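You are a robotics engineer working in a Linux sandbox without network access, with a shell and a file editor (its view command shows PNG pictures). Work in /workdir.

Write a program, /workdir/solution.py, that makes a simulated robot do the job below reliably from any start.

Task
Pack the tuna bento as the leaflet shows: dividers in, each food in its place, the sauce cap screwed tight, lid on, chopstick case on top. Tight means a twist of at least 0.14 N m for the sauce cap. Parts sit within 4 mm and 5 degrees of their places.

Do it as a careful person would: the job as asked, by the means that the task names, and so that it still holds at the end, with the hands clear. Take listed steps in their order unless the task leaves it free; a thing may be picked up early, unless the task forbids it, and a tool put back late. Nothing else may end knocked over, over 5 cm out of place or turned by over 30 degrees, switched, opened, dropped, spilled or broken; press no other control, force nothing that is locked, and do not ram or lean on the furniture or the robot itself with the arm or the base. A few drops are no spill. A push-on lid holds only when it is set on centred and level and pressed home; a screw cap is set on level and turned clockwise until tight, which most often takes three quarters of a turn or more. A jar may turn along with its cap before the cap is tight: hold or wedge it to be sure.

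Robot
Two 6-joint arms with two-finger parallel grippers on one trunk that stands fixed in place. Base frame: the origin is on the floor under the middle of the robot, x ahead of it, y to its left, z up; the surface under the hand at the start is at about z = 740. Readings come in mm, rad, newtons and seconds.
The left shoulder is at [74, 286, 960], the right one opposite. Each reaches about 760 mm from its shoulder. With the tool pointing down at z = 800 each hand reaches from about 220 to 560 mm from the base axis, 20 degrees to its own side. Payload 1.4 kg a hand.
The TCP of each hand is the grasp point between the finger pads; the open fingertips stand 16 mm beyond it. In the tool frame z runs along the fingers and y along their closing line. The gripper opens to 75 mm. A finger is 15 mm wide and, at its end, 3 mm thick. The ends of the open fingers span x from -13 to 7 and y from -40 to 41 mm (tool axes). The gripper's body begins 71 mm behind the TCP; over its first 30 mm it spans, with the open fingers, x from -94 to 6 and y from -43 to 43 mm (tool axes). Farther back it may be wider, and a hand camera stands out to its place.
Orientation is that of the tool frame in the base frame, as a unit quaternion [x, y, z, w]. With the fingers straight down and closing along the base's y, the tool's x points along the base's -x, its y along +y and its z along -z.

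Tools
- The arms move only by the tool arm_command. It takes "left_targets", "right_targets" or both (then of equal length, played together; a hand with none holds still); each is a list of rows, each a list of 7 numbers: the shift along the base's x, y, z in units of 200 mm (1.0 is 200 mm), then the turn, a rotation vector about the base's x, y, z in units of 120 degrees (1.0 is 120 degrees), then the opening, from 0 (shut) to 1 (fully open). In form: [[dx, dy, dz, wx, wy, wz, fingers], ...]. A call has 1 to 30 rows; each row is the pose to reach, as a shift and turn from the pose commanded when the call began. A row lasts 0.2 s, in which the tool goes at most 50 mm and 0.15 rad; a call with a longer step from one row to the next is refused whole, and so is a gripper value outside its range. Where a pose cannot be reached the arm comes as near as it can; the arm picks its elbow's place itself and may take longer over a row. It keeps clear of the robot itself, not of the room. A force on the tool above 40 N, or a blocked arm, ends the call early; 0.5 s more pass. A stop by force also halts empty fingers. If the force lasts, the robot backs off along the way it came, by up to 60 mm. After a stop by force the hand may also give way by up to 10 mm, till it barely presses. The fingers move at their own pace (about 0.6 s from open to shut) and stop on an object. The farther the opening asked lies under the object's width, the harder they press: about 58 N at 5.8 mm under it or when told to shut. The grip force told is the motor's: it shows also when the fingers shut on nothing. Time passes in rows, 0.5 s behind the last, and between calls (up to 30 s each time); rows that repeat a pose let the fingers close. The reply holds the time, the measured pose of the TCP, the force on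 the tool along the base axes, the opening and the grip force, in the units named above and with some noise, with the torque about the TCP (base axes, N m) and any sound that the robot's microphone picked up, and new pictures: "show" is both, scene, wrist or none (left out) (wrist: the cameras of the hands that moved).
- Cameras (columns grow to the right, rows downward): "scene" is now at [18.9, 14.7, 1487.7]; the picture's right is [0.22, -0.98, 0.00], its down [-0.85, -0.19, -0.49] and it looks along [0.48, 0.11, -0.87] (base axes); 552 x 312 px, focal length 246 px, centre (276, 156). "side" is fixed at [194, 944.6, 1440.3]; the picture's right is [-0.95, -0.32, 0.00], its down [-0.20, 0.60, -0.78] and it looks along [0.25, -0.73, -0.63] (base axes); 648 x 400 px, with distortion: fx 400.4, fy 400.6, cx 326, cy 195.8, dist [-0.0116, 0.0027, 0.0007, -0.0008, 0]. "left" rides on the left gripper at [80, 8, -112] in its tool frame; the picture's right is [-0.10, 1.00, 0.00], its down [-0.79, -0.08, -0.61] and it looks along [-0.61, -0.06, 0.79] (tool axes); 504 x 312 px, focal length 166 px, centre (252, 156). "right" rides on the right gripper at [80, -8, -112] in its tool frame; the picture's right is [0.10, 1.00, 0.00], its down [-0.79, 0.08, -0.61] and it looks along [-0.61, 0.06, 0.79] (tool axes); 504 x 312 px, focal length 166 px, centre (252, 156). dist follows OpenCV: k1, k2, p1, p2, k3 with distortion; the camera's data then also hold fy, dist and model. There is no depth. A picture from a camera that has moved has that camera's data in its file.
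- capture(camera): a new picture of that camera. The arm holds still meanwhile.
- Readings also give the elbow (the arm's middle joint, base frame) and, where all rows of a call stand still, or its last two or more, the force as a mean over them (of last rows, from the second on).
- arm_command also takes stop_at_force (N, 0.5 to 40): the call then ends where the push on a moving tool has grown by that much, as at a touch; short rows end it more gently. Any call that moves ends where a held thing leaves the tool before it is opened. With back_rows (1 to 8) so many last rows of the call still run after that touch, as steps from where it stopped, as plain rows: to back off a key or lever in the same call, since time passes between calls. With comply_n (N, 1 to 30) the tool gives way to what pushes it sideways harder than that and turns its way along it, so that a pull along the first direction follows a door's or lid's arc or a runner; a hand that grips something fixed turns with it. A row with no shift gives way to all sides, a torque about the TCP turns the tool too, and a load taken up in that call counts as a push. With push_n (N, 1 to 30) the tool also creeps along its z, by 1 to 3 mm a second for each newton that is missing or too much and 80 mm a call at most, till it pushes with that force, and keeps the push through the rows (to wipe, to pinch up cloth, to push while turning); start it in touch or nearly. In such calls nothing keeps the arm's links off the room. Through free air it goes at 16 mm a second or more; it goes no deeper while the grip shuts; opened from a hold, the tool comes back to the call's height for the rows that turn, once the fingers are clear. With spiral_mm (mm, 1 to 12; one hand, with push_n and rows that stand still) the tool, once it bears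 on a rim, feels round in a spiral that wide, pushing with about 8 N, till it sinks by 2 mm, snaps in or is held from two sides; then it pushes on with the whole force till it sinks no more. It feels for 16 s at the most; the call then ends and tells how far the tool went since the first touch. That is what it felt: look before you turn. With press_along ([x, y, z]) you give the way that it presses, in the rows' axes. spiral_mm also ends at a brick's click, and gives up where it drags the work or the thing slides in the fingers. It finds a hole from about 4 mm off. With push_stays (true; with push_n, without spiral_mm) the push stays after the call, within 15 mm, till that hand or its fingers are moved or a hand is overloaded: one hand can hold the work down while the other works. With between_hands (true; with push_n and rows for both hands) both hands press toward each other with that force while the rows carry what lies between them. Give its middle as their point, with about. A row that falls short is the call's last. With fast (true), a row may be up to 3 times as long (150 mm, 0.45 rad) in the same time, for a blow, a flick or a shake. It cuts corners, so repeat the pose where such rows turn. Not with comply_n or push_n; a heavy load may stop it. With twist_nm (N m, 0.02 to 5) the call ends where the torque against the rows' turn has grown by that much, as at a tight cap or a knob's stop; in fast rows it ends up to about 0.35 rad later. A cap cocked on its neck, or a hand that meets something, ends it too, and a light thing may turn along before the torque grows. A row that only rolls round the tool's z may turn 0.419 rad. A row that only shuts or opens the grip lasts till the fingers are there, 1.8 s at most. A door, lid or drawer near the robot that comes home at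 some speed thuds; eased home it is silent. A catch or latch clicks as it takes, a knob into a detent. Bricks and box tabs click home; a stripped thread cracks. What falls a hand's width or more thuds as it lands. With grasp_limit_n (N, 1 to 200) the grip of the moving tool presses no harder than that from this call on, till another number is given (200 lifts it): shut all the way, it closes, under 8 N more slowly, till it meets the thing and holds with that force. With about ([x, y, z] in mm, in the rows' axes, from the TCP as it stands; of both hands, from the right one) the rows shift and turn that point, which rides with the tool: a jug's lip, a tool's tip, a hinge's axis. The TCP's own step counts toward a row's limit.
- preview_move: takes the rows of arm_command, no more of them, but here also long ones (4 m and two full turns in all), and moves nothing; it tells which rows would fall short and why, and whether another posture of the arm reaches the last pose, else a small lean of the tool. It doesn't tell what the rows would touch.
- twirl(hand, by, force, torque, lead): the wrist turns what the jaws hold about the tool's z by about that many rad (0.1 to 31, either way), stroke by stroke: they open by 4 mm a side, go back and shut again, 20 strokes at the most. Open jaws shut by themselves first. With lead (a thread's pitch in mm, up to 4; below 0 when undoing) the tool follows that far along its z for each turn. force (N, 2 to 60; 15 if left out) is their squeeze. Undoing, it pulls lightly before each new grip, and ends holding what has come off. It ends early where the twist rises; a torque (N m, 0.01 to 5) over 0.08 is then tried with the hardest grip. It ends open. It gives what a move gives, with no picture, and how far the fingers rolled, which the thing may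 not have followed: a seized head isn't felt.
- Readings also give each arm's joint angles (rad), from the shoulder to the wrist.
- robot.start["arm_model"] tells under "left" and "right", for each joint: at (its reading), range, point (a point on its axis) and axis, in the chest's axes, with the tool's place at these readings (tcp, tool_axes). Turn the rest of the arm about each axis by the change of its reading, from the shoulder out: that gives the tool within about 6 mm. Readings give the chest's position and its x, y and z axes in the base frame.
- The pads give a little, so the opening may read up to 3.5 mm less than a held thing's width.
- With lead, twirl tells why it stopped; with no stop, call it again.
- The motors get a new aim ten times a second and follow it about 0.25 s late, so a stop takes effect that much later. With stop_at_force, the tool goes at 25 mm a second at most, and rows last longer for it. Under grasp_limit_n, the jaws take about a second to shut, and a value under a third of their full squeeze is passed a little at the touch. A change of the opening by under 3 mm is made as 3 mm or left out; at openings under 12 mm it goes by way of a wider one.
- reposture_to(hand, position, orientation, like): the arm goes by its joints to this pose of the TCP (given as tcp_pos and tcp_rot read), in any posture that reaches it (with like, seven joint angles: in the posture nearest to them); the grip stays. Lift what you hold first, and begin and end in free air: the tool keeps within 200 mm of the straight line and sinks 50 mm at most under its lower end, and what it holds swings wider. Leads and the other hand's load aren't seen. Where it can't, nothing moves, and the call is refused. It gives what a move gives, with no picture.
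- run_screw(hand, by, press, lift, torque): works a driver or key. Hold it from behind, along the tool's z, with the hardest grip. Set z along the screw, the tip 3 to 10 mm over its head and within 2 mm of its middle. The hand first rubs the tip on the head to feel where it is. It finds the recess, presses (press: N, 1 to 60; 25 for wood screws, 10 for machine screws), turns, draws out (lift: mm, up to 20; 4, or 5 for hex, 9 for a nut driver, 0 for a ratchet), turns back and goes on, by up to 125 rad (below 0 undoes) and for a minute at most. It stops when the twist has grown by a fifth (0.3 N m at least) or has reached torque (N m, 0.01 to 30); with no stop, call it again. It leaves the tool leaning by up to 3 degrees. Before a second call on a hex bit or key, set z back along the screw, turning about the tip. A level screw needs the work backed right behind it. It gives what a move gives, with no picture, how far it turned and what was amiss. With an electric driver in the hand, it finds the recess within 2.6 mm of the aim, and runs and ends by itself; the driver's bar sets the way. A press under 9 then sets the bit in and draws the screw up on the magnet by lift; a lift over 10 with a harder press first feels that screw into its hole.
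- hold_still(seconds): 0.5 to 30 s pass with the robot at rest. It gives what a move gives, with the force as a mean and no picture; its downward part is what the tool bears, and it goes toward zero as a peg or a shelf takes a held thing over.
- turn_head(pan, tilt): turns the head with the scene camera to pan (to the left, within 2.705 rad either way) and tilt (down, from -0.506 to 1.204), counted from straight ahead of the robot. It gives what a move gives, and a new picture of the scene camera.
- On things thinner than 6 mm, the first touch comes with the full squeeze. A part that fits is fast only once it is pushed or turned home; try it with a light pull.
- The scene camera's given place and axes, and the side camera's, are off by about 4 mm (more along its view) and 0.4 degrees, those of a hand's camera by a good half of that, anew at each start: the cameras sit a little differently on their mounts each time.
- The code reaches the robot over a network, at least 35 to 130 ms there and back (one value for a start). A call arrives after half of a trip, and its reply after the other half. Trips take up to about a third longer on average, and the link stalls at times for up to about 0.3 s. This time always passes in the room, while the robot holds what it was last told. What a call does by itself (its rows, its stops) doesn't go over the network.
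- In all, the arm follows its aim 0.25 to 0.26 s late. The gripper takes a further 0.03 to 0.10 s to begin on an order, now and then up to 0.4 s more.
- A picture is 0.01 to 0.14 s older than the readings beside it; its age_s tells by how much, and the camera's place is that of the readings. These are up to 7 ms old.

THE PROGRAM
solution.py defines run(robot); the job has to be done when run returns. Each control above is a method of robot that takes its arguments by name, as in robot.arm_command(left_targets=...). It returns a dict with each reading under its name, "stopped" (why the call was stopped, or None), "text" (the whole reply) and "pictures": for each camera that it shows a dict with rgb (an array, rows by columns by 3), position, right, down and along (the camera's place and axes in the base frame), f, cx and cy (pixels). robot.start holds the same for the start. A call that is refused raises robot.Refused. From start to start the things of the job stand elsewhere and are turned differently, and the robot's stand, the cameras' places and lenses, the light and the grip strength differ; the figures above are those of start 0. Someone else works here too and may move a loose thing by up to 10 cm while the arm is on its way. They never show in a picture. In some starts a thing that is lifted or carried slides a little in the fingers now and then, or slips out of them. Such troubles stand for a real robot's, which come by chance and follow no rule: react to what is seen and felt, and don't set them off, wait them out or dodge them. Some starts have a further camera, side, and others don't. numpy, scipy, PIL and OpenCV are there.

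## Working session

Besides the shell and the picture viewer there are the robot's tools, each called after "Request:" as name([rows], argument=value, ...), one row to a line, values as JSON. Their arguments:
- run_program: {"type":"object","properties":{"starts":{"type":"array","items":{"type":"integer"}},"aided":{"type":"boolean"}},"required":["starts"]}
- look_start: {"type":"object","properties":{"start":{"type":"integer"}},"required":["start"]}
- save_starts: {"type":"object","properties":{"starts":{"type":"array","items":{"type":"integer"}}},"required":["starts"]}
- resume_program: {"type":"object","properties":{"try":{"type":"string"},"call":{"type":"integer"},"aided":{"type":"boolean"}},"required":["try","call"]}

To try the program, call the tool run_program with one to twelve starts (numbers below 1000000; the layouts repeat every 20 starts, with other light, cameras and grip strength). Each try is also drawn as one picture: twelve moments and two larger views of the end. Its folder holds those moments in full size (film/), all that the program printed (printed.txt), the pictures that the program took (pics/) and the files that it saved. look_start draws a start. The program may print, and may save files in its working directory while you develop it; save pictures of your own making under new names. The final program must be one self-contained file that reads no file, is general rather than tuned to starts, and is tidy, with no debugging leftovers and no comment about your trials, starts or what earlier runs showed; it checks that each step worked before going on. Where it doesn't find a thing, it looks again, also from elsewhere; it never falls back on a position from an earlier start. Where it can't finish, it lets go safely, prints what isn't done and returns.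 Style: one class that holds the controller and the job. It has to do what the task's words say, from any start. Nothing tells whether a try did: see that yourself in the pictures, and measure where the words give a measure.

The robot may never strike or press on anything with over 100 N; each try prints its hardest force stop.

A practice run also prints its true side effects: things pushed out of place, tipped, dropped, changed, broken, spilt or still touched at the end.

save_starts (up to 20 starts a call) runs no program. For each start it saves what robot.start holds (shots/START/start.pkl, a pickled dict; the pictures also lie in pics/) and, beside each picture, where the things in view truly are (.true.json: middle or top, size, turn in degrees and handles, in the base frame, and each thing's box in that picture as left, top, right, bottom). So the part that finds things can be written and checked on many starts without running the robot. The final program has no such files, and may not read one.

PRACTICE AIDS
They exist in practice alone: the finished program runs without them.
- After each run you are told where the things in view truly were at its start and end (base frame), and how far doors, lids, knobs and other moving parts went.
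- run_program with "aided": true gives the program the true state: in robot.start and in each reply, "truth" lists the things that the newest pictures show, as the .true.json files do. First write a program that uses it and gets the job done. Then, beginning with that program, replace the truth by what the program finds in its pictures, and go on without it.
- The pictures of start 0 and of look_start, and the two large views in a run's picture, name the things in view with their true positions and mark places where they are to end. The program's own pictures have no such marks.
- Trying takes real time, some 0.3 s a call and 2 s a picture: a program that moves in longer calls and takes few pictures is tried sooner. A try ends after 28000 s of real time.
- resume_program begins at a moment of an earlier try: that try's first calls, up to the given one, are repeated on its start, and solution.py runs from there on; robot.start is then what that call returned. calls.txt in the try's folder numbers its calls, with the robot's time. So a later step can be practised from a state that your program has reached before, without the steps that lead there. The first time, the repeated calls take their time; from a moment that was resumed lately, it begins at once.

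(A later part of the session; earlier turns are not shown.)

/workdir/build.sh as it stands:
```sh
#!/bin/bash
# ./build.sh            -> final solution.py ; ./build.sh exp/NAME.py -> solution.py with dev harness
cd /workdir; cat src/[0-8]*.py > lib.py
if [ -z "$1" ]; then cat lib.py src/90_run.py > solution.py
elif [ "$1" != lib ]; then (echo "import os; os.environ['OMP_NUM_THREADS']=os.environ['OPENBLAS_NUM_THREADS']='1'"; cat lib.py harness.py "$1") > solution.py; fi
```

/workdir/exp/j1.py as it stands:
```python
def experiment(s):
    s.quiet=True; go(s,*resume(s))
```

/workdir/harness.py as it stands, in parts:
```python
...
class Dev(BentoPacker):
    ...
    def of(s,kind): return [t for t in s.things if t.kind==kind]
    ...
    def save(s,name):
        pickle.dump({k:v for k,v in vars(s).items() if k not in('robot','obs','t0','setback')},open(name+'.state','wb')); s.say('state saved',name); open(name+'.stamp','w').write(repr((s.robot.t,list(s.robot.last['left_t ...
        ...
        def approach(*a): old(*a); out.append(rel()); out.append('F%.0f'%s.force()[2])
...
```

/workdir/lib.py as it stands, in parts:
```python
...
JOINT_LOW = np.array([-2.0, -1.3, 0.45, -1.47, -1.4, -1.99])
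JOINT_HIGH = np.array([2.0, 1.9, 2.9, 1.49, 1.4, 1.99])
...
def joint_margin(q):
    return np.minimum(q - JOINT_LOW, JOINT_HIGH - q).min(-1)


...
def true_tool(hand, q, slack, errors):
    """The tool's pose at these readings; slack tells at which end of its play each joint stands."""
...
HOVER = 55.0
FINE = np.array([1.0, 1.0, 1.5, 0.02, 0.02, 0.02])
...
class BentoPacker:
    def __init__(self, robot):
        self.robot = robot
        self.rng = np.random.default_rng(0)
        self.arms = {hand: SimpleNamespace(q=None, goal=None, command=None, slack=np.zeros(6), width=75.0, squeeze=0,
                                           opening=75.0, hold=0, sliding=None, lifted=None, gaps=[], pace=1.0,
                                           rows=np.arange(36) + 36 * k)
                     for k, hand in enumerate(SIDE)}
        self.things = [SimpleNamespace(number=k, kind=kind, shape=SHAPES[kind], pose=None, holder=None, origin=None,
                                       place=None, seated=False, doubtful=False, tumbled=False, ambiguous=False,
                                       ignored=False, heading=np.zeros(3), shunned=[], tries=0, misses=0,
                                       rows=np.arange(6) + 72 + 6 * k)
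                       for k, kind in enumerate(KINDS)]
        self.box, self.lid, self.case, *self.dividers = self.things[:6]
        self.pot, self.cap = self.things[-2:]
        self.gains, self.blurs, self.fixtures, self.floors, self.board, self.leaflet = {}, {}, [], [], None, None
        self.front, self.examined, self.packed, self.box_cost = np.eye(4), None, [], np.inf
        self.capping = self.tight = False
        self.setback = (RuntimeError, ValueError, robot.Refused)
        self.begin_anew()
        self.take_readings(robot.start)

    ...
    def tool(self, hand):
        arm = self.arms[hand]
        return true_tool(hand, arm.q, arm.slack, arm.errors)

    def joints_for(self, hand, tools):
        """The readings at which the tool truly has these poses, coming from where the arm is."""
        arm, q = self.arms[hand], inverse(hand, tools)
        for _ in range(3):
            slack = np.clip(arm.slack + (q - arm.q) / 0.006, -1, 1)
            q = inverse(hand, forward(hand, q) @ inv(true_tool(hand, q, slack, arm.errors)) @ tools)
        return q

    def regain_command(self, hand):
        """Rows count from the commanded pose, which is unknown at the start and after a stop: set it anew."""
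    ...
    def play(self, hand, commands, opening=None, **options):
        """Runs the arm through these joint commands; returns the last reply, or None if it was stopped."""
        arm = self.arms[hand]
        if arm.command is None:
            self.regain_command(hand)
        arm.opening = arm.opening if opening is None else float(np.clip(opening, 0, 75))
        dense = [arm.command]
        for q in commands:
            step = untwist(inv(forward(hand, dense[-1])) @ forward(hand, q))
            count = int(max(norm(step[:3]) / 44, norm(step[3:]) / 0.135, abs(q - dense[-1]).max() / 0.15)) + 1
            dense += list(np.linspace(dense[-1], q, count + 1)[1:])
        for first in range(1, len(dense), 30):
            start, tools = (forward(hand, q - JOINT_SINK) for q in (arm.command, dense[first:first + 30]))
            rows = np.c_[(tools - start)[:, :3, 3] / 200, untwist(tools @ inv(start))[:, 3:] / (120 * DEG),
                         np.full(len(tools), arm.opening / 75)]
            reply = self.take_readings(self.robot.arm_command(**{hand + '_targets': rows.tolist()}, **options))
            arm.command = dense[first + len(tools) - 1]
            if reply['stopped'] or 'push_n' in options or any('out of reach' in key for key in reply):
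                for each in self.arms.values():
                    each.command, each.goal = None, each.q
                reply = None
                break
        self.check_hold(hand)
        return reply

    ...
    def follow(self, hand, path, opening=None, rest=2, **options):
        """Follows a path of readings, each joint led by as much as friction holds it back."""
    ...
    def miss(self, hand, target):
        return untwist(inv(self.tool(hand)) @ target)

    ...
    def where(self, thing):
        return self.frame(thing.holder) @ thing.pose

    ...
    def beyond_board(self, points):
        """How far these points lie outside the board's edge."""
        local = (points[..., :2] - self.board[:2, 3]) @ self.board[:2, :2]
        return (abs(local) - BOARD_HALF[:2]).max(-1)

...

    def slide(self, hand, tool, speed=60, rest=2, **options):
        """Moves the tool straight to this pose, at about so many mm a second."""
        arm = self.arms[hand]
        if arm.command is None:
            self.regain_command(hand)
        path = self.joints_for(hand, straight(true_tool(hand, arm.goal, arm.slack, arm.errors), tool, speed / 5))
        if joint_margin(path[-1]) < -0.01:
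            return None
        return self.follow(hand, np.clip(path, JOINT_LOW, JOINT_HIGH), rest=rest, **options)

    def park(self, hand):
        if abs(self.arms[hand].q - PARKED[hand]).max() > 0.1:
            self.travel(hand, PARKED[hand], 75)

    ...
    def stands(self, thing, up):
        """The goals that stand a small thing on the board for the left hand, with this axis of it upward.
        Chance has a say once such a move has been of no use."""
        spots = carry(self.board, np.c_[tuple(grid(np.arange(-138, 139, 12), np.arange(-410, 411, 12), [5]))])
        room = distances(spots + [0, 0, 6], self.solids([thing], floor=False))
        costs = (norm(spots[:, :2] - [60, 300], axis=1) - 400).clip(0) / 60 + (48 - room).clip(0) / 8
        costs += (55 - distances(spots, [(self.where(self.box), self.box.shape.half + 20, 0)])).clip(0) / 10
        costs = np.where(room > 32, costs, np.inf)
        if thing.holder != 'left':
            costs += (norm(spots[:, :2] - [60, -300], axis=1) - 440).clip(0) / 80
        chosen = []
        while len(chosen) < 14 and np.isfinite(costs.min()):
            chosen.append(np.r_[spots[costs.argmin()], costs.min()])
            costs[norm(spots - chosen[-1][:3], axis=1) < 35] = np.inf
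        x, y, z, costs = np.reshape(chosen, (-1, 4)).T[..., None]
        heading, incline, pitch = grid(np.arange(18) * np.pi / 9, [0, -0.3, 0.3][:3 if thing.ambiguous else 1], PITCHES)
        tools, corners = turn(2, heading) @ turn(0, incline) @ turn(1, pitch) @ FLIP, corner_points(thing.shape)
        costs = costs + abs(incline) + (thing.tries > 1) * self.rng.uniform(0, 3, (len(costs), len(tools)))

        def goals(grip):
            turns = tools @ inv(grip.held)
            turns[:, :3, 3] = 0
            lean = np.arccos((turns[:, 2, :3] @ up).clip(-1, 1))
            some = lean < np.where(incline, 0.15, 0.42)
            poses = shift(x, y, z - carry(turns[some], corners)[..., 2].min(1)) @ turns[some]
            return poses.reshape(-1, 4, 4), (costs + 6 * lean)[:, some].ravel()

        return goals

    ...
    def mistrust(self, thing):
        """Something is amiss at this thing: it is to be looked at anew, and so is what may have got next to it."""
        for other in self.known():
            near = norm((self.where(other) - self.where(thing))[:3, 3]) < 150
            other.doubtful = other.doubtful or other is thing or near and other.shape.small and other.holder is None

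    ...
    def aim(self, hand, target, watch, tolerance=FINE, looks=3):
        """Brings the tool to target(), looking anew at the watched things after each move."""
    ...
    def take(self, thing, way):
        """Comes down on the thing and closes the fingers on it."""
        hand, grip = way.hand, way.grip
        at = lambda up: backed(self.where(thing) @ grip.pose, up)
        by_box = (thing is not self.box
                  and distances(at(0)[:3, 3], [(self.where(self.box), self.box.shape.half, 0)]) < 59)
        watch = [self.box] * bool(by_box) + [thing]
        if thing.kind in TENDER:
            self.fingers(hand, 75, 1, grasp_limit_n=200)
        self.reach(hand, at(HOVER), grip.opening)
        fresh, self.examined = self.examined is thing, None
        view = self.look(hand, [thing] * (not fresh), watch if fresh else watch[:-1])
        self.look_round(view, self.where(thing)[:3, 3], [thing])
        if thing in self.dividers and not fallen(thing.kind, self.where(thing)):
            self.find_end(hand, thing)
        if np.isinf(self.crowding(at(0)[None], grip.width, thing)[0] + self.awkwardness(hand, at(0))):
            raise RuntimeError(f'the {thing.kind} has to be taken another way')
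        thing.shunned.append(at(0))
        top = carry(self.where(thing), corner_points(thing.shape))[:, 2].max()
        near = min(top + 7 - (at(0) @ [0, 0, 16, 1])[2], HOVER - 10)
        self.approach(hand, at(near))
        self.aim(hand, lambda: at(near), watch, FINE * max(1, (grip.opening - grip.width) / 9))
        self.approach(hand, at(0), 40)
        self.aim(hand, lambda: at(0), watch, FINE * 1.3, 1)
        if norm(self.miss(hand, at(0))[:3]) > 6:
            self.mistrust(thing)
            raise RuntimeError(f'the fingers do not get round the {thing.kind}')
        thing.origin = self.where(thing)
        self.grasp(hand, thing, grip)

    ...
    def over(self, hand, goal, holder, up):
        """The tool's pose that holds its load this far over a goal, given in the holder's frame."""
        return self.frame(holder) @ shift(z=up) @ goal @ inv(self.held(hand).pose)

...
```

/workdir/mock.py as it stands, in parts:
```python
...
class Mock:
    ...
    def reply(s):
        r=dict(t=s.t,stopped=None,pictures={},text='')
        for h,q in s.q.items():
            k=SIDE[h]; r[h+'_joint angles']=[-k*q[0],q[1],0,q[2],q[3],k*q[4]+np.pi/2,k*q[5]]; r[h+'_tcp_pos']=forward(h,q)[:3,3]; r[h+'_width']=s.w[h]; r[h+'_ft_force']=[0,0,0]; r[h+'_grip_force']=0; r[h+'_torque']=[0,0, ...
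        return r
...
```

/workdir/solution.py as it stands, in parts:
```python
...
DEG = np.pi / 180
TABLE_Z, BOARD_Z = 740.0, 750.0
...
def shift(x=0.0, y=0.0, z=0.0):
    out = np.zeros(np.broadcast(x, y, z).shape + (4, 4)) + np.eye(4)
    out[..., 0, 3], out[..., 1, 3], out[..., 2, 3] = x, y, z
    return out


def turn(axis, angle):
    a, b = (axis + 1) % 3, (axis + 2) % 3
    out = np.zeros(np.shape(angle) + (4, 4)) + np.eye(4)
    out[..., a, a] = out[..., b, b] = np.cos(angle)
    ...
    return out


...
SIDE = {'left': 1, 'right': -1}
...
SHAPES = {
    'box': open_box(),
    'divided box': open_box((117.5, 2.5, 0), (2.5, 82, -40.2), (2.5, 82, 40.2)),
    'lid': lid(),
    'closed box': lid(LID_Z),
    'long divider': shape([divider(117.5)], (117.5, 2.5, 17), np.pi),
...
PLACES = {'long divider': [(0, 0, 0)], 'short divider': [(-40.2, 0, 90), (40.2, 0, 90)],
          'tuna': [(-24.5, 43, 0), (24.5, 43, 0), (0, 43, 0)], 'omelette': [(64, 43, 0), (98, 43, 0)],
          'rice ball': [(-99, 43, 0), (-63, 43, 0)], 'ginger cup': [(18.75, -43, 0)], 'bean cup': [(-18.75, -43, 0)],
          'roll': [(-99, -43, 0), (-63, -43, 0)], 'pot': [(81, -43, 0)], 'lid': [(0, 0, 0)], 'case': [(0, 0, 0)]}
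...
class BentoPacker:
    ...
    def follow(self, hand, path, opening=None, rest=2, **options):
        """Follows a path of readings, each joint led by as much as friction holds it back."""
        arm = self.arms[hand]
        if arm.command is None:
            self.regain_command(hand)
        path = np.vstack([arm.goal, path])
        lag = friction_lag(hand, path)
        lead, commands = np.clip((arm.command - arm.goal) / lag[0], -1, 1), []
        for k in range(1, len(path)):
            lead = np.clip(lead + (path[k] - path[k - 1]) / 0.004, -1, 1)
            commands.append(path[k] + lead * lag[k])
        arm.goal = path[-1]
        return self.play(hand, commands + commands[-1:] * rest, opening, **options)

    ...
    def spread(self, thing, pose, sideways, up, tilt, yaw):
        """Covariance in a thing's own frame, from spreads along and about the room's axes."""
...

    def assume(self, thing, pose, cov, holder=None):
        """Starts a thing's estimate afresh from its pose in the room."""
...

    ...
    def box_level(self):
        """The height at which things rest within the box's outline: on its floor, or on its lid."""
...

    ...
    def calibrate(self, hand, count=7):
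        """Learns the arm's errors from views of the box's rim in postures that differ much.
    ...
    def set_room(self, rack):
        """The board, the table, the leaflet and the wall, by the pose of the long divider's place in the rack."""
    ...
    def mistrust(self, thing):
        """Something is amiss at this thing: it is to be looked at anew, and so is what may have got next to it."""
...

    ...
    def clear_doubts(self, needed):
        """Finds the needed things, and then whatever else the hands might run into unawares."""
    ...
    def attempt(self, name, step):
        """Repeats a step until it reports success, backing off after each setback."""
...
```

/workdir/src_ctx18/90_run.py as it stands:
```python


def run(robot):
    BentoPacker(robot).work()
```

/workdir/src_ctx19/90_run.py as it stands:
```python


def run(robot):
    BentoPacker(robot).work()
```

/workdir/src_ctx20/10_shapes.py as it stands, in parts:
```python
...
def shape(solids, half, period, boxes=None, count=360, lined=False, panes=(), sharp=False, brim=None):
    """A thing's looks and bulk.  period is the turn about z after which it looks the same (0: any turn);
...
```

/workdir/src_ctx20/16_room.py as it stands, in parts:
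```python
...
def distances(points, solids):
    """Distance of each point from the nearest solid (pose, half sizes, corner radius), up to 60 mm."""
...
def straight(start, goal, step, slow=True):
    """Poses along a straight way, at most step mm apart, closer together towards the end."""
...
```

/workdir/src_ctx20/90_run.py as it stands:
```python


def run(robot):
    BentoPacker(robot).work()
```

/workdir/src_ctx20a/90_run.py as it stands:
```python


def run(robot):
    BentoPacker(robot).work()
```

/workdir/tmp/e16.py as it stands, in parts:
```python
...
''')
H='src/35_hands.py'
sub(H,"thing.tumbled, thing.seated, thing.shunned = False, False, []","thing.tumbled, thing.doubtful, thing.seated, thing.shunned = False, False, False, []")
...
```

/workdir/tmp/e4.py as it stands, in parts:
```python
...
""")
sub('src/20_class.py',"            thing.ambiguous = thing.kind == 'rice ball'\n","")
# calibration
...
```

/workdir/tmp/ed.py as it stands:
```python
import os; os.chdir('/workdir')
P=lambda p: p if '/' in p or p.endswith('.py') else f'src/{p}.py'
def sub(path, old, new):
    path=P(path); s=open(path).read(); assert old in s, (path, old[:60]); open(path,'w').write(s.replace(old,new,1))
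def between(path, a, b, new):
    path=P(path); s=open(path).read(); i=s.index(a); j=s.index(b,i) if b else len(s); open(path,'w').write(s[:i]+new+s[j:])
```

```bash
cd /workdir; sed -n 120,170p harness.py | cut -c1-330; sed -n 106,137p src/30_plan.py; sed -n 1,60p src/25_track.py
```

```text
    return dict(survey=lambda:s.attempt('survey',s.survey),box=lambda:s.attempt('box',s.place_box),dividers=pack('long divider','short divider'),fan=lambda:s.attempt('fan',s.face_fan),
        tuna=pack('tuna'),omelette=pack('omelette'),rice=pack('rice ball'),cups=pack('ginger cup','bean cup'),rolls=pack('roll'),pot=pack('pot'),
        cap=lambda:s.attempt('cap',s.seal_pot),check=lambda:s.attempt('check',s.check_over),lid=pack('lid'),case=pack('case'))
def go(s,*names):
    for name in names or phases(s):
        s.say('=====',name); s.setbacks=s.sweeps=0; phases(s)[name](); s.save(name); s.done=name
def resume(s):
    import glob
    for f in sorted(glob.glob('/workdir/runs/*/*.stamp'))[::-1]:
        t,p=eval(open(f).read())
        if s.robot.start['t']>0 and abs(t-s.robot.start['t'])<.35 and norm(np.subtract(p,s.robot.start['left_tcp_pos']))<2:
            s.load(f[:-5]+'state'); s.quiet=True; s.say('loaded',f); N=list(phases(s)); name=f.split('/')[-1][:-6]
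            return N[N.index(name)+1:] if name in N else N
    return list(phases(s))
def run(robot):
    import contextlib
    s=Dev(robot); s.done=''; err=''
    with open('log.txt','w',buffering=1) as f, contextlib.redirect_stdout(sys.stdout if MOCK else f):
        try: experiment(s)
        except Exception: print(traceback.format_exc()); err=traceback.format_exc().splitlines()[-1]
    s.say('done',s.done,err,'real',round(time.time()-s.t0),'cpu',round(time.process_time()))
    def calibrate(self, hand, count=7):
        """Learns the arm's errors from views of the box's rim in postures that differ much.

        If the views disagree, an early one has misled the filter, and it begins anew.
        """
        self.use(hand)
        arm, visited, misses, start = self.arms[hand], [self.arms[hand].q], 0, self.snapshot()
        for _ in range(4 * count):
            if misses > 1 and len(visited) < 6:
                self.restore(*start)
                visited, misses, arm.margin = visited[:1], 0, 45
            rim = carry(self.box.pose, corner_points(self.box.shape, 60))
            tools, shows = self.outlooks(hand, rim[rim[:, 2] > self.box.pose[2, 3]], (850, 1000), 14000)
            best = np.argsort(-shows.mean(1), kind='stable')[:150]
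            best = best[self.clearance(tools[best], self.bulk(hand, 75)) > arm.margin]
            share = shows[best].mean(1)
            q = self.joints_for(hand, tools[best[share >= min(0.75, 0.9 * share.max(initial=0))]])
            novelty = norm((q[:, None] - np.array(visited)) * [2, 1.5, 1.5, 2, 2, 0.6], axis=2).min(1)
            goal = q[np.argmax(novelty - 0.2 * abs(q - arm.q).max(1))]
            if self.travel(hand, goal, 75):
                view = self.picture(hand)
                misses += 1
                if self.observe(view, self.box):
                    visited, misses = visited + [goal], misses - 1
                    arm.margin = max(15, 45 - 8 * (len(visited) - 1))
                    steep = unit((self.camera(view) - self.dividers[0].pose)[:3, 3])[2] > 0.6
                    if len(visited) > 4 and steep and self.shown(view, self.dividers[0]) > 0.7:
                        self.observe(view, self.dividers[0])
            if len(visited) > count:
                return
        raise RuntimeError(f'the {hand} hand does not see the box where it is expected')

    # ------------------------------------------------------------ seeing

    def view_of(self, camera, picture):
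        view = make_view(picture)
        if camera in self.arms:
            arm = self.arms[camera]
            tool = view.pose @ inv(CAMERA_MOUNT[camera])
            arm.gaps.append((forward(camera, arm.q) - tool)[:3, 3])
            self.joints_moved(arm, inverse(camera, shift(*np.median(arm.gaps[-41:], 0)) @ tool))
            view.hand, view.q, view.slack = camera, arm.q, arm.slack
            mask_hand(view, arm.width)
        spots = np.c_[tuple(grid(np.linspace(-0.9, 0.9, 30), np.linspace(-0.95, 0.95, 70), [1]))] * BOARD_HALF
        board = shift(470, 80, BOARD_Z - 5) if self.board is None else self.board
        pixels, seen = look_up(view, project(view, carry(inv(self.camera(view)) @ board, spots)))
        balance = board_balance(pixels[seen])
        if balance is not None:
            self.gains.setdefault(camera, []).append(balance)
        self.blurs.setdefault(camera, []).append(2.15 - sharpness(picture['rgb']))
        rgb = sharpened(picture['rgb'], np.clip(3.2 * np.median(self.blurs[camera]), 0, 1.7))
        develop(view, rgb, np.median(self.gains.get(camera, [np.ones(3)])[-9:], 0))
        return view

    def picture(self, hand):
        """A view from the hand's camera, taken again if the arm had not yet come to rest."""
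        for _ in range(3):
            before = self.arms[hand].q
            view = self.view_of(hand, self.robot.capture(camera=hand)['pictures'][hand])
            if abs(view.q - before).max() < 0.01:
                break
        return view

    def camera(self, view):
        if view.hand is None:
            return view.pose
        errors = self.arms[view.hand].errors
        return true_tool(view.hand, view.q, view.slack, errors) @ true_mount(view.hand, errors)

    def frame(self, holder):
        """A thing's pose is kept in the frame of what holds it: a hand, the box, or None for the room."""
        return np.eye(4) if holder is None else self.where(self.box) if holder == 'box' else self.tool(holder)

    def where(self, thing):
        return self.frame(thing.holder) @ thing.pose

    def known(self, without=()):
        return [thing for thing in self.things if thing.pose is not None and thing not in without
                and (thing.holder != 'box' or self.box.pose is not None)]

    def blocks(self, frame=np.eye(4), without=()):
        """The boxes that stand for all known things but these, in this frame."""
        known = self.known(without)
        into = [shift(*-thing.shape.boxes[:, 0].T) @ inv(self.where(thing)) @ frame for thing in known]
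        return (np.concatenate(into + [np.zeros((0, 4, 4))]),
                np.concatenate([thing.shape.boxes[:, 1] for thing in known] + [np.zeros((0, 3))]))

    def spread(self, thing, pose, sideways, up, tilt, yaw):
        """Covariance in a thing's own frame, from spreads along and about the room's axes."""
        yaw = yaw if thing.shape.period or tilt_of(pose) > 1 else 0
        axes = np.kron(np.eye(2), pose[:3, :3])
        return axes.T @ np.diag(np.square([sideways, sideways, up, tilt, tilt, yaw])) @ axes
```

```bash
cd /workdir; grep -n "BOARD_HALF" src/00_head.py src/10_shapes.py src/16_room.py | head -3; cd tmp; cat > e1.py <<'EOF'
from ed import *
sub('20_class', "opening=75.0, hold=0, sliding=None, lifted=None, gaps=[], pace=1.0,\n                                           rows=np.arange(36) + 36 * k)",
 "opening=75.0, hold=0, sliding=None, lifted=None, gaps=[], pace=1.0,\n                                           stop='', rows=np.arange(36) + 36 * k)")
sub('20_class', "            arm.command = dense[first + len(tools) - 1]\n", "            arm.command, arm.stop = dense[first + len(tools) - 1], reply['stopped'] or ''\n")
between('30_plan', "    def slide(", "    def park(", '''    def slide(self, hand, tool, speed=60):
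        """Moves the tool straight to this pose, at about so many mm a second; returns whether it got there.
        It goes on if a lightly held food is reported lost, but is still felt between the pads."""
        arm = self.arms[hand]
        for _ in range(8):
            if arm.command is None:
                self.regain_command(hand)
            path = self.joints_for(hand, straight(true_tool(hand, arm.goal, arm.slack, arm.errors), tool, speed / 5))
            if joint_margin(path[-1]) < -0.01:
                return False
            if self.follow(hand, np.clip(path, JOINT_LOW, JOINT_HIGH)):
                return True
            if 'left the tool' not in arm.stop:
                break
        return False

''')
sub('35_hands', '''        """Something is amiss at this thing: it is to be looked at anew, and so is what may have got next to it."""
''', '''        """Something is amiss at this thing: it is to be looked at anew, and so is what may have got next to it.
        A small one may have been tipped over."""
        thing.tumbled = thing.tumbled or thing.shape.small
''')
sub('35_hands', '''        self.aim(hand, lambda: at(near), watch, FINE * max(1, (grip.opening - grip.width) / 9))
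        self.approach(hand, at(0), 40)
        self.aim(hand, lambda: at(0), watch, FINE * 1.3, 1)
''', '''        self.aim(hand, lambda: at(near), watch, FINE * max(1, spare / 4.5))
        if thing.shape.small and abs(self.miss(hand, at(near))[1]) > spare - 2:
            raise RuntimeError(f'the {hand} hand does not come to rest over the {thing.kind}')
        self.approach(hand, at(0), 40)
        landed = thing.shape.small and (self.tool(hand) - at(0))[2, 3] > 10
        if not landed:
            self.aim(hand, lambda: at(0), watch, FINE * 1.3, 1)
''')
sub('35_hands', "        near = min(top + 7 - (at(0) @ [0, 0, 16, 1])[2], HOVER - 10)\n", "        near, spare = min(top + 7 - (at(0) @ [0, 0, 16, 1])[2], HOVER - 10), (grip.opening - grip.width) / 2\n")
sub('35_hands', '''        costs += (55 - distances(spots, [(self.where(self.box), self.box.shape.half + 20, 0)])).clip(0) / 10
''', '''        costs += (55 - distances(spots, [(self.where(self.box), self.box.shape.half + 20, 0)])).clip(0) / 10
        costs += (self.beyond_board(spots) + 60).clip(0) / 30
''')
EOF
python e1.py; cd ..; grep -n "slide(" src/*.py harness.py | cut -c1-170; grep -n "rest=" src/*.py
```

```text
src/00_head.py:18:BOARD_HALF = np.array([161.4, 441, 5])
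src/30_plan.py:74:    def slide(self, hand, tool, speed=60):
src/35_hands.py:250:        if not self.slide(hand, tool, speed):
src/35_hands.py:259:                if self.slide(hand, goal @ twist(np.r_[0, 0, 0, lean * axis])):
src/35_hands.py:333:        self.slide(hand, shift(*way) @ self.tool(hand))
src/40_job.py:311:            self.slide('right', self.tool('right') @ shift(z=-130), 90)
src/40_job.py:439:        self.slide('right', self.tool('right') @ shift(z=-60))
src/40_job.py:489:            self.slide('left', self.over('left', way.goal, None, 1), 30)
src/20_class.py:121:    def follow(self, hand, path, opening=None, rest=2, **options):
```

```bash
cd /workdir/tmp; cat > e1.py <<'EOF'
from ed import *
sub('20_class', "def follow(self, hand, path, opening=None, rest=2, **options):", "def follow(self, hand, path, opening=None, **options):")
sub('20_class', "commands + commands[-1:] * rest", "commands + commands[-1:] * 2")
EOF
python e1.py; cd ..; grep -n "follow(" src/*.py harness.py | cut -c1-150; cat > exp/o1.py <<'EOF'
def experiment(s):
    s.quiet=True
    s.set_room(shift(386,221,767)@turn(2,1*DEG))
    def put(th,x,y,z,yaw,holder=None):
        P=shift(x,y,z)@turn(2,yaw*DEG); s.assume(th,P,s.spread(th,P,3,.6,.005,.02),holder)
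    s.box.kind,s.box.shape='divided box',SHAPES['divided box']
    put(s.box,500,268,777.5,91); put(s.lid,442,655,761,-97)
    for kind,L in {'rice ball':[(538,-6,764,19),(644,12,755,-162)],'roll':[(328,-101,762,0),(294,-26,762,0)],'bean cup':[(596,-231,758,0)],'ginger cup':[(373,-214,763,0)]}.items():
        for th,p in zip(s.of(kind),L): put(th,*p)
    put(s.dividers[0],3000,0,700,0)
    for h in SIDE: s.calibrate(h)
    k=0
    for kind in ('long divider','short divider','tuna','omelette'):
        for th,(x,y,yaw) in zip(s.of(kind),PLACES[kind]):
            th.place=shift(x,y,s.box_level()-BOARD_Z-27.5+th.shape.half[2])@turn(2,yaw*DEG); s.packed.append(th)
            s.assume(th,s.where(s.box)@th.place,np.diag(FINE**2),'box'); th.seated=True
    s.clear_doubts([])
    egg=s.of('omelette')[1]
    if s.robot.start['t']>1000: put(egg,285,345,761,0)
    egg.seated=False; s.mistrust(egg); s.quiet=False
    s.attempt('omelette',s.fill); s.save('omelette'); s.done='omelette'
EOF
./build.sh exp/o1.py; python -c "import ast;ast.parse(open('/workdir/solution.py').read())"
```

```text
src/20_class.py:121:    def follow(self, hand, path, opening=None, **options):
src/30_plan.py:70:            if self.follow(hand, self.sweep(hand, way, pace), opening):
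src/30_plan.py:84:            if self.follow(hand, np.clip(path, JOINT_LOW, JOINT_HIGH)):
src/40_job.py:128:            self.follow('left', self.joints_for('left', self.over('left', poses, 'box', top - 9)))
src/40_job.py:240:        self.follow('left', self.joints_for('left', self.over('left', arc, 'box', -22)))
src/40_job.py:328:            stopped = not self.follow('left', path, twist_nm=TIGHT)
```

Request:
resume_program(try="066_start707", call=632, aided=true)

```text
start 707: the program ran to its end; ended at 1378 s after 214 calls; force stops 0; side effects: none; picture: runs/068_start707/film.png
truly, at the start (base frame, mm): bento box middle [541.0, 205.0, 777.0], turned 71.0 degrees; long divider middle [386.0, 221.0, 767.0], turned -89.0 degrees; bento lid middle [442.0, 655.0, 761.0], turned -97.0 degrees; short divider middle [348.0, 221.0, 767.0], turned -89.0 degrees; short divider middle [310.0, 220.0, 767.0], turned -89.0 degrees; rice ball middle [538.0, -6.0, 764.0], turned 19.0 degrees; omelette slice middle [490.0, -179.0, 761.0], turned -167.0 degrees; cucumber roll middle [328.0, -101.0, 762.0], turned 112.0 degrees; rice ball middle [644.0, 12.0, 755.0], turned -162.0 degrees; omelette slice middle [440.0, -184.0, 761.0], turned 24.0 degrees; cucumber roll middle [294.0, -26.0, 762.0], turned 102.0 degrees; seared tuna slice middle [401.0, -62.0, 758.0], turned -88.0 degrees; seared tuna slice middle [469.0, -58.0, 758.0], turned -69.0 degrees; seared tuna slice middle [478.0, -122.0, 758.0], turned -89.0 degrees; bean cup middle [596.0, -231.0, 758.0], turned -122.0 degrees; ginger cup middle [373.0, -214.0, 763.0], turned 157.0 degrees
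truly, at the end (base frame, mm): bento box middle [500.0, 268.0, 777.0], turned 91.0 degrees; long divider middle [501.0, 267.0, 777.0], turned -89.0 degrees; bento lid middle [442.0, 655.0, 761.0], turned -97.0 degrees; short divider middle [500.0, 308.0, 777.0], turned 1.0 degrees; short divider middle [502.0, 227.0, 777.0], turned 1.0 degrees; rice ball middle [538.0, -6.0, 764.0], turned 19.0 degrees; omelette slice middle [456.0, 364.0, 771.0], turned 91.0 degrees; cucumber roll middle [328.0, -101.0, 762.0], turned 112.0 degrees; rice ball middle [644.0, 12.0, 755.0], turned -162.0 degrees; omelette slice middle [454.0, 331.0, 771.0], turned 91.0 degrees; cucumber roll middle [294.0, -26.0, 762.0], turned 102.0 degrees; seared tuna slice middle [459.0, 242.0, 768.0], turned -88.0 degrees; seared tuna slice middle [456.0, 291.0, 768.0], turned 91.0 degrees; seared tuna slice middle [457.0, 265.0, 768.0], turned -88.0 degrees; bean cup middle [596.0, -231.0, 758.0], turned -122.0 degrees; ginger cup middle [373.0, -214.0, 763.0], turned 157.0 degrees
[214] t=1378 done omelette  real 338 cpu 46
```

```bash
cd /workdir; grep -v ' see \|^  \|noted' runs/068_start707/log.txt | sed 's/  */ /g' | cut -c1-200 | head -50
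```

```text
[32] t=1016 table views
[59] t=1085 look for case [447.2 445.1 759. ] 30 from 54 0.66 tilt 0
[59] t=1085 table views
[84] t=1145 look for pot [ 292.6 -180.7 764.5] 30 from 80 0.47 tilt 0
[84] t=1145 table views
[112] t=1214 look for cap [321.3 59.9 754.9] 30 from 107 0.70 tilt 0
[117] t=1227 look for omelette [454.5 362.7 770.8] 30 from 112 0.36 tilt 86
[117] t=1227 PICK omelette left [442.3 358.1 780. ] tilt 86 tool tilt 16 askew 0 open 40/26 cost 1.9/2.3 -> [369.4 2.7 771. ] yaw 90 tilt 90
[153] t=1276 GAUGE omelette 22.0 26.000000000000004 [88]
[153] t=1276 grasp miss [-1.1 0. 1.1 1.1 0.7 0.1] width 21.4 force 2.3
[163] t=1294 PICK omelette left [393.9 62.3 771. ] tilt 90 tool tilt 25 askew 0 open 46/26 cost 2.1/6.9 -> [358. -33.5 767.5] yaw -50 tilt 20
[171] t=1312 grasp miss [ 0.1 -1.2 1.7 0.6 -0.1 0. ] width 25.4 force 2.3
[182] t=1335 PICK omelette left [324.8 329.6 761. ] tilt 0 tool tilt 0 askew 0 open 62/42 cost 0.2/0.8 -> [453.7 362.2 770.7] yaw -89 tilt 0
[196] t=1351 grasp miss [-1.1 -0.6 -1.5 0.5 -0.7 0.2] width 41.3 force 2.1
[208] t=1370 release [ 0.6 1.1 6. 0.5 -0.2 0. ] width 41.3 true [-1. -1. 6.] yaw 0 tilt 2
[212] t=1376 SITS omelette [-1.4 -1.9 0. ] yaw -1.1 tilt 0.0 true [-1. -1. 0.] yaw 0 tilt 0
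[214] t=1378 SITS omelette [ 0.1 1. -0. ] yaw -0.7 tilt 0.0 true [-0. 2. 0.] yaw 0 tilt 0
[214] t=1378 state saved omelette
```

Request:
resume_program(try="066_start707", call=720, aided=true)

```text
start 707: the program ran to its end; ended at 1445 s after 174 calls; force stops 0; side effects: none; picture: runs/069_start707/film.png
truly, at the start (base frame, mm): bento box middle [541.0, 205.0, 777.0], turned 71.0 degrees; long divider middle [386.0, 221.0, 767.0], turned -89.0 degrees; bento lid middle [442.0, 655.0, 761.0], turned -97.0 degrees; short divider middle [348.0, 221.0, 767.0], turned -89.0 degrees; short divider middle [310.0, 220.0, 767.0], turned -89.0 degrees; rice ball middle [538.0, -6.0, 764.0], turned 19.0 degrees; omelette slice middle [490.0, -179.0, 761.0], turned -167.0 degrees; cucumber roll middle [328.0, -101.0, 762.0], turned 112.0 degrees; rice ball middle [644.0, 12.0, 755.0], turned -162.0 degrees; omelette slice middle [440.0, -184.0, 761.0], turned 24.0 degrees; cucumber roll middle [294.0, -26.0, 762.0], turned 102.0 degrees; seared tuna slice middle [401.0, -62.0, 758.0], turned -88.0 degrees; seared tuna slice middle [469.0, -58.0, 758.0], turned -69.0 degrees; seared tuna slice middle [478.0, -122.0, 758.0], turned -89.0 degrees; bean cup middle [596.0, -231.0, 758.0], turned -122.0 degrees; ginger cup middle [373.0, -214.0, 763.0], turned 157.0 degrees
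truly, at the end (base frame, mm): bento box middle [500.0, 268.0, 777.0], turned 91.0 degrees; long divider middle [501.0, 267.0, 777.0], turned -89.0 degrees; bento lid middle [442.0, 655.0, 761.0], turned -97.0 degrees; short divider middle [500.0, 308.0, 777.0], turned 1.0 degrees; short divider middle [502.0, 227.0, 777.0], turned 1.0 degrees; rice ball middle [538.0, -6.0, 764.0], turned 19.0 degrees; omelette slice middle [455.0, 364.0, 771.0], turned -89.0 degrees; cucumber roll middle [328.0, -101.0, 762.0], turned 112.0 degrees; rice ball middle [644.0, 12.0, 755.0], turned -162.0 degrees; omelette slice middle [454.0, 331.0, 771.0], turned 91.0 degrees; cucumber roll middle [294.0, -26.0, 762.0], turned 102.0 degrees; seared tuna slice middle [459.0, 242.0, 768.0], turned -88.0 degrees; seared tuna slice middle [456.0, 291.0, 768.0], turned 91.0 degrees; seared tuna slice middle [457.0, 265.0, 768.0], turned -88.0 degrees; bean cup middle [596.0, -231.0, 758.0], turned -122.0 degrees; ginger cup middle [373.0, -214.0, 763.0], turned 157.0 degrees
[174] t=1444 done omelette  real 263 cpu 32
```

```bash
cd /workdir; grep 'PICK\|look for\|SITS\|OFF\|omelette:' runs/069_start707/log.txt | sed 's/  */ /g' | cut -c1-150 | tail -8; rm -f runs/068_*/*.stamp runs/069_*/*.stamp; ./build.sh exp/j1.py
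```

```text
[91] t=1287 look for pot [233.1 850.2 754.6] 30 from 86 0.00 
[96] t=1295 look for pot [233.6 808.7 754.6] 30 from 91 0.36 tilt 91
[124] t=1365 look for cap [324.1 60.2 754.9] 30 from 118 0.69 tilt 0
[128] t=1375 look for omelette [285. 345. 761.] 30 from 124 0.44 tilt 90
[128] t=1375 PICK omelette left [284.8 323.9 771. ] tilt 90 tool tilt 40 askew 0 open 46/26 cost 2.2/3.2 -> [357.4 2.5 762.8] yaw 30 tilt 5
[149] t=1410 PICK omelette left [393. 60.5 761. ] tilt 0 tool tilt 0 askew 0 open 62/42 cost 0.2/0.8 -> [453.9 362.9 771.1] yaw 91 tilt 0
[172] t=1443 SITS omelette [-1.2 -0.8 -0. ] yaw -2.2 tilt 0.0 true [-1. 0. 0.] yaw 0 tilt 0
[174] t=1444 SITS omelette [-0. 1.1 -0. ] yaw -0.5 tilt 0.0 true [-0. 2. 0.] yaw 0 tilt 0
```

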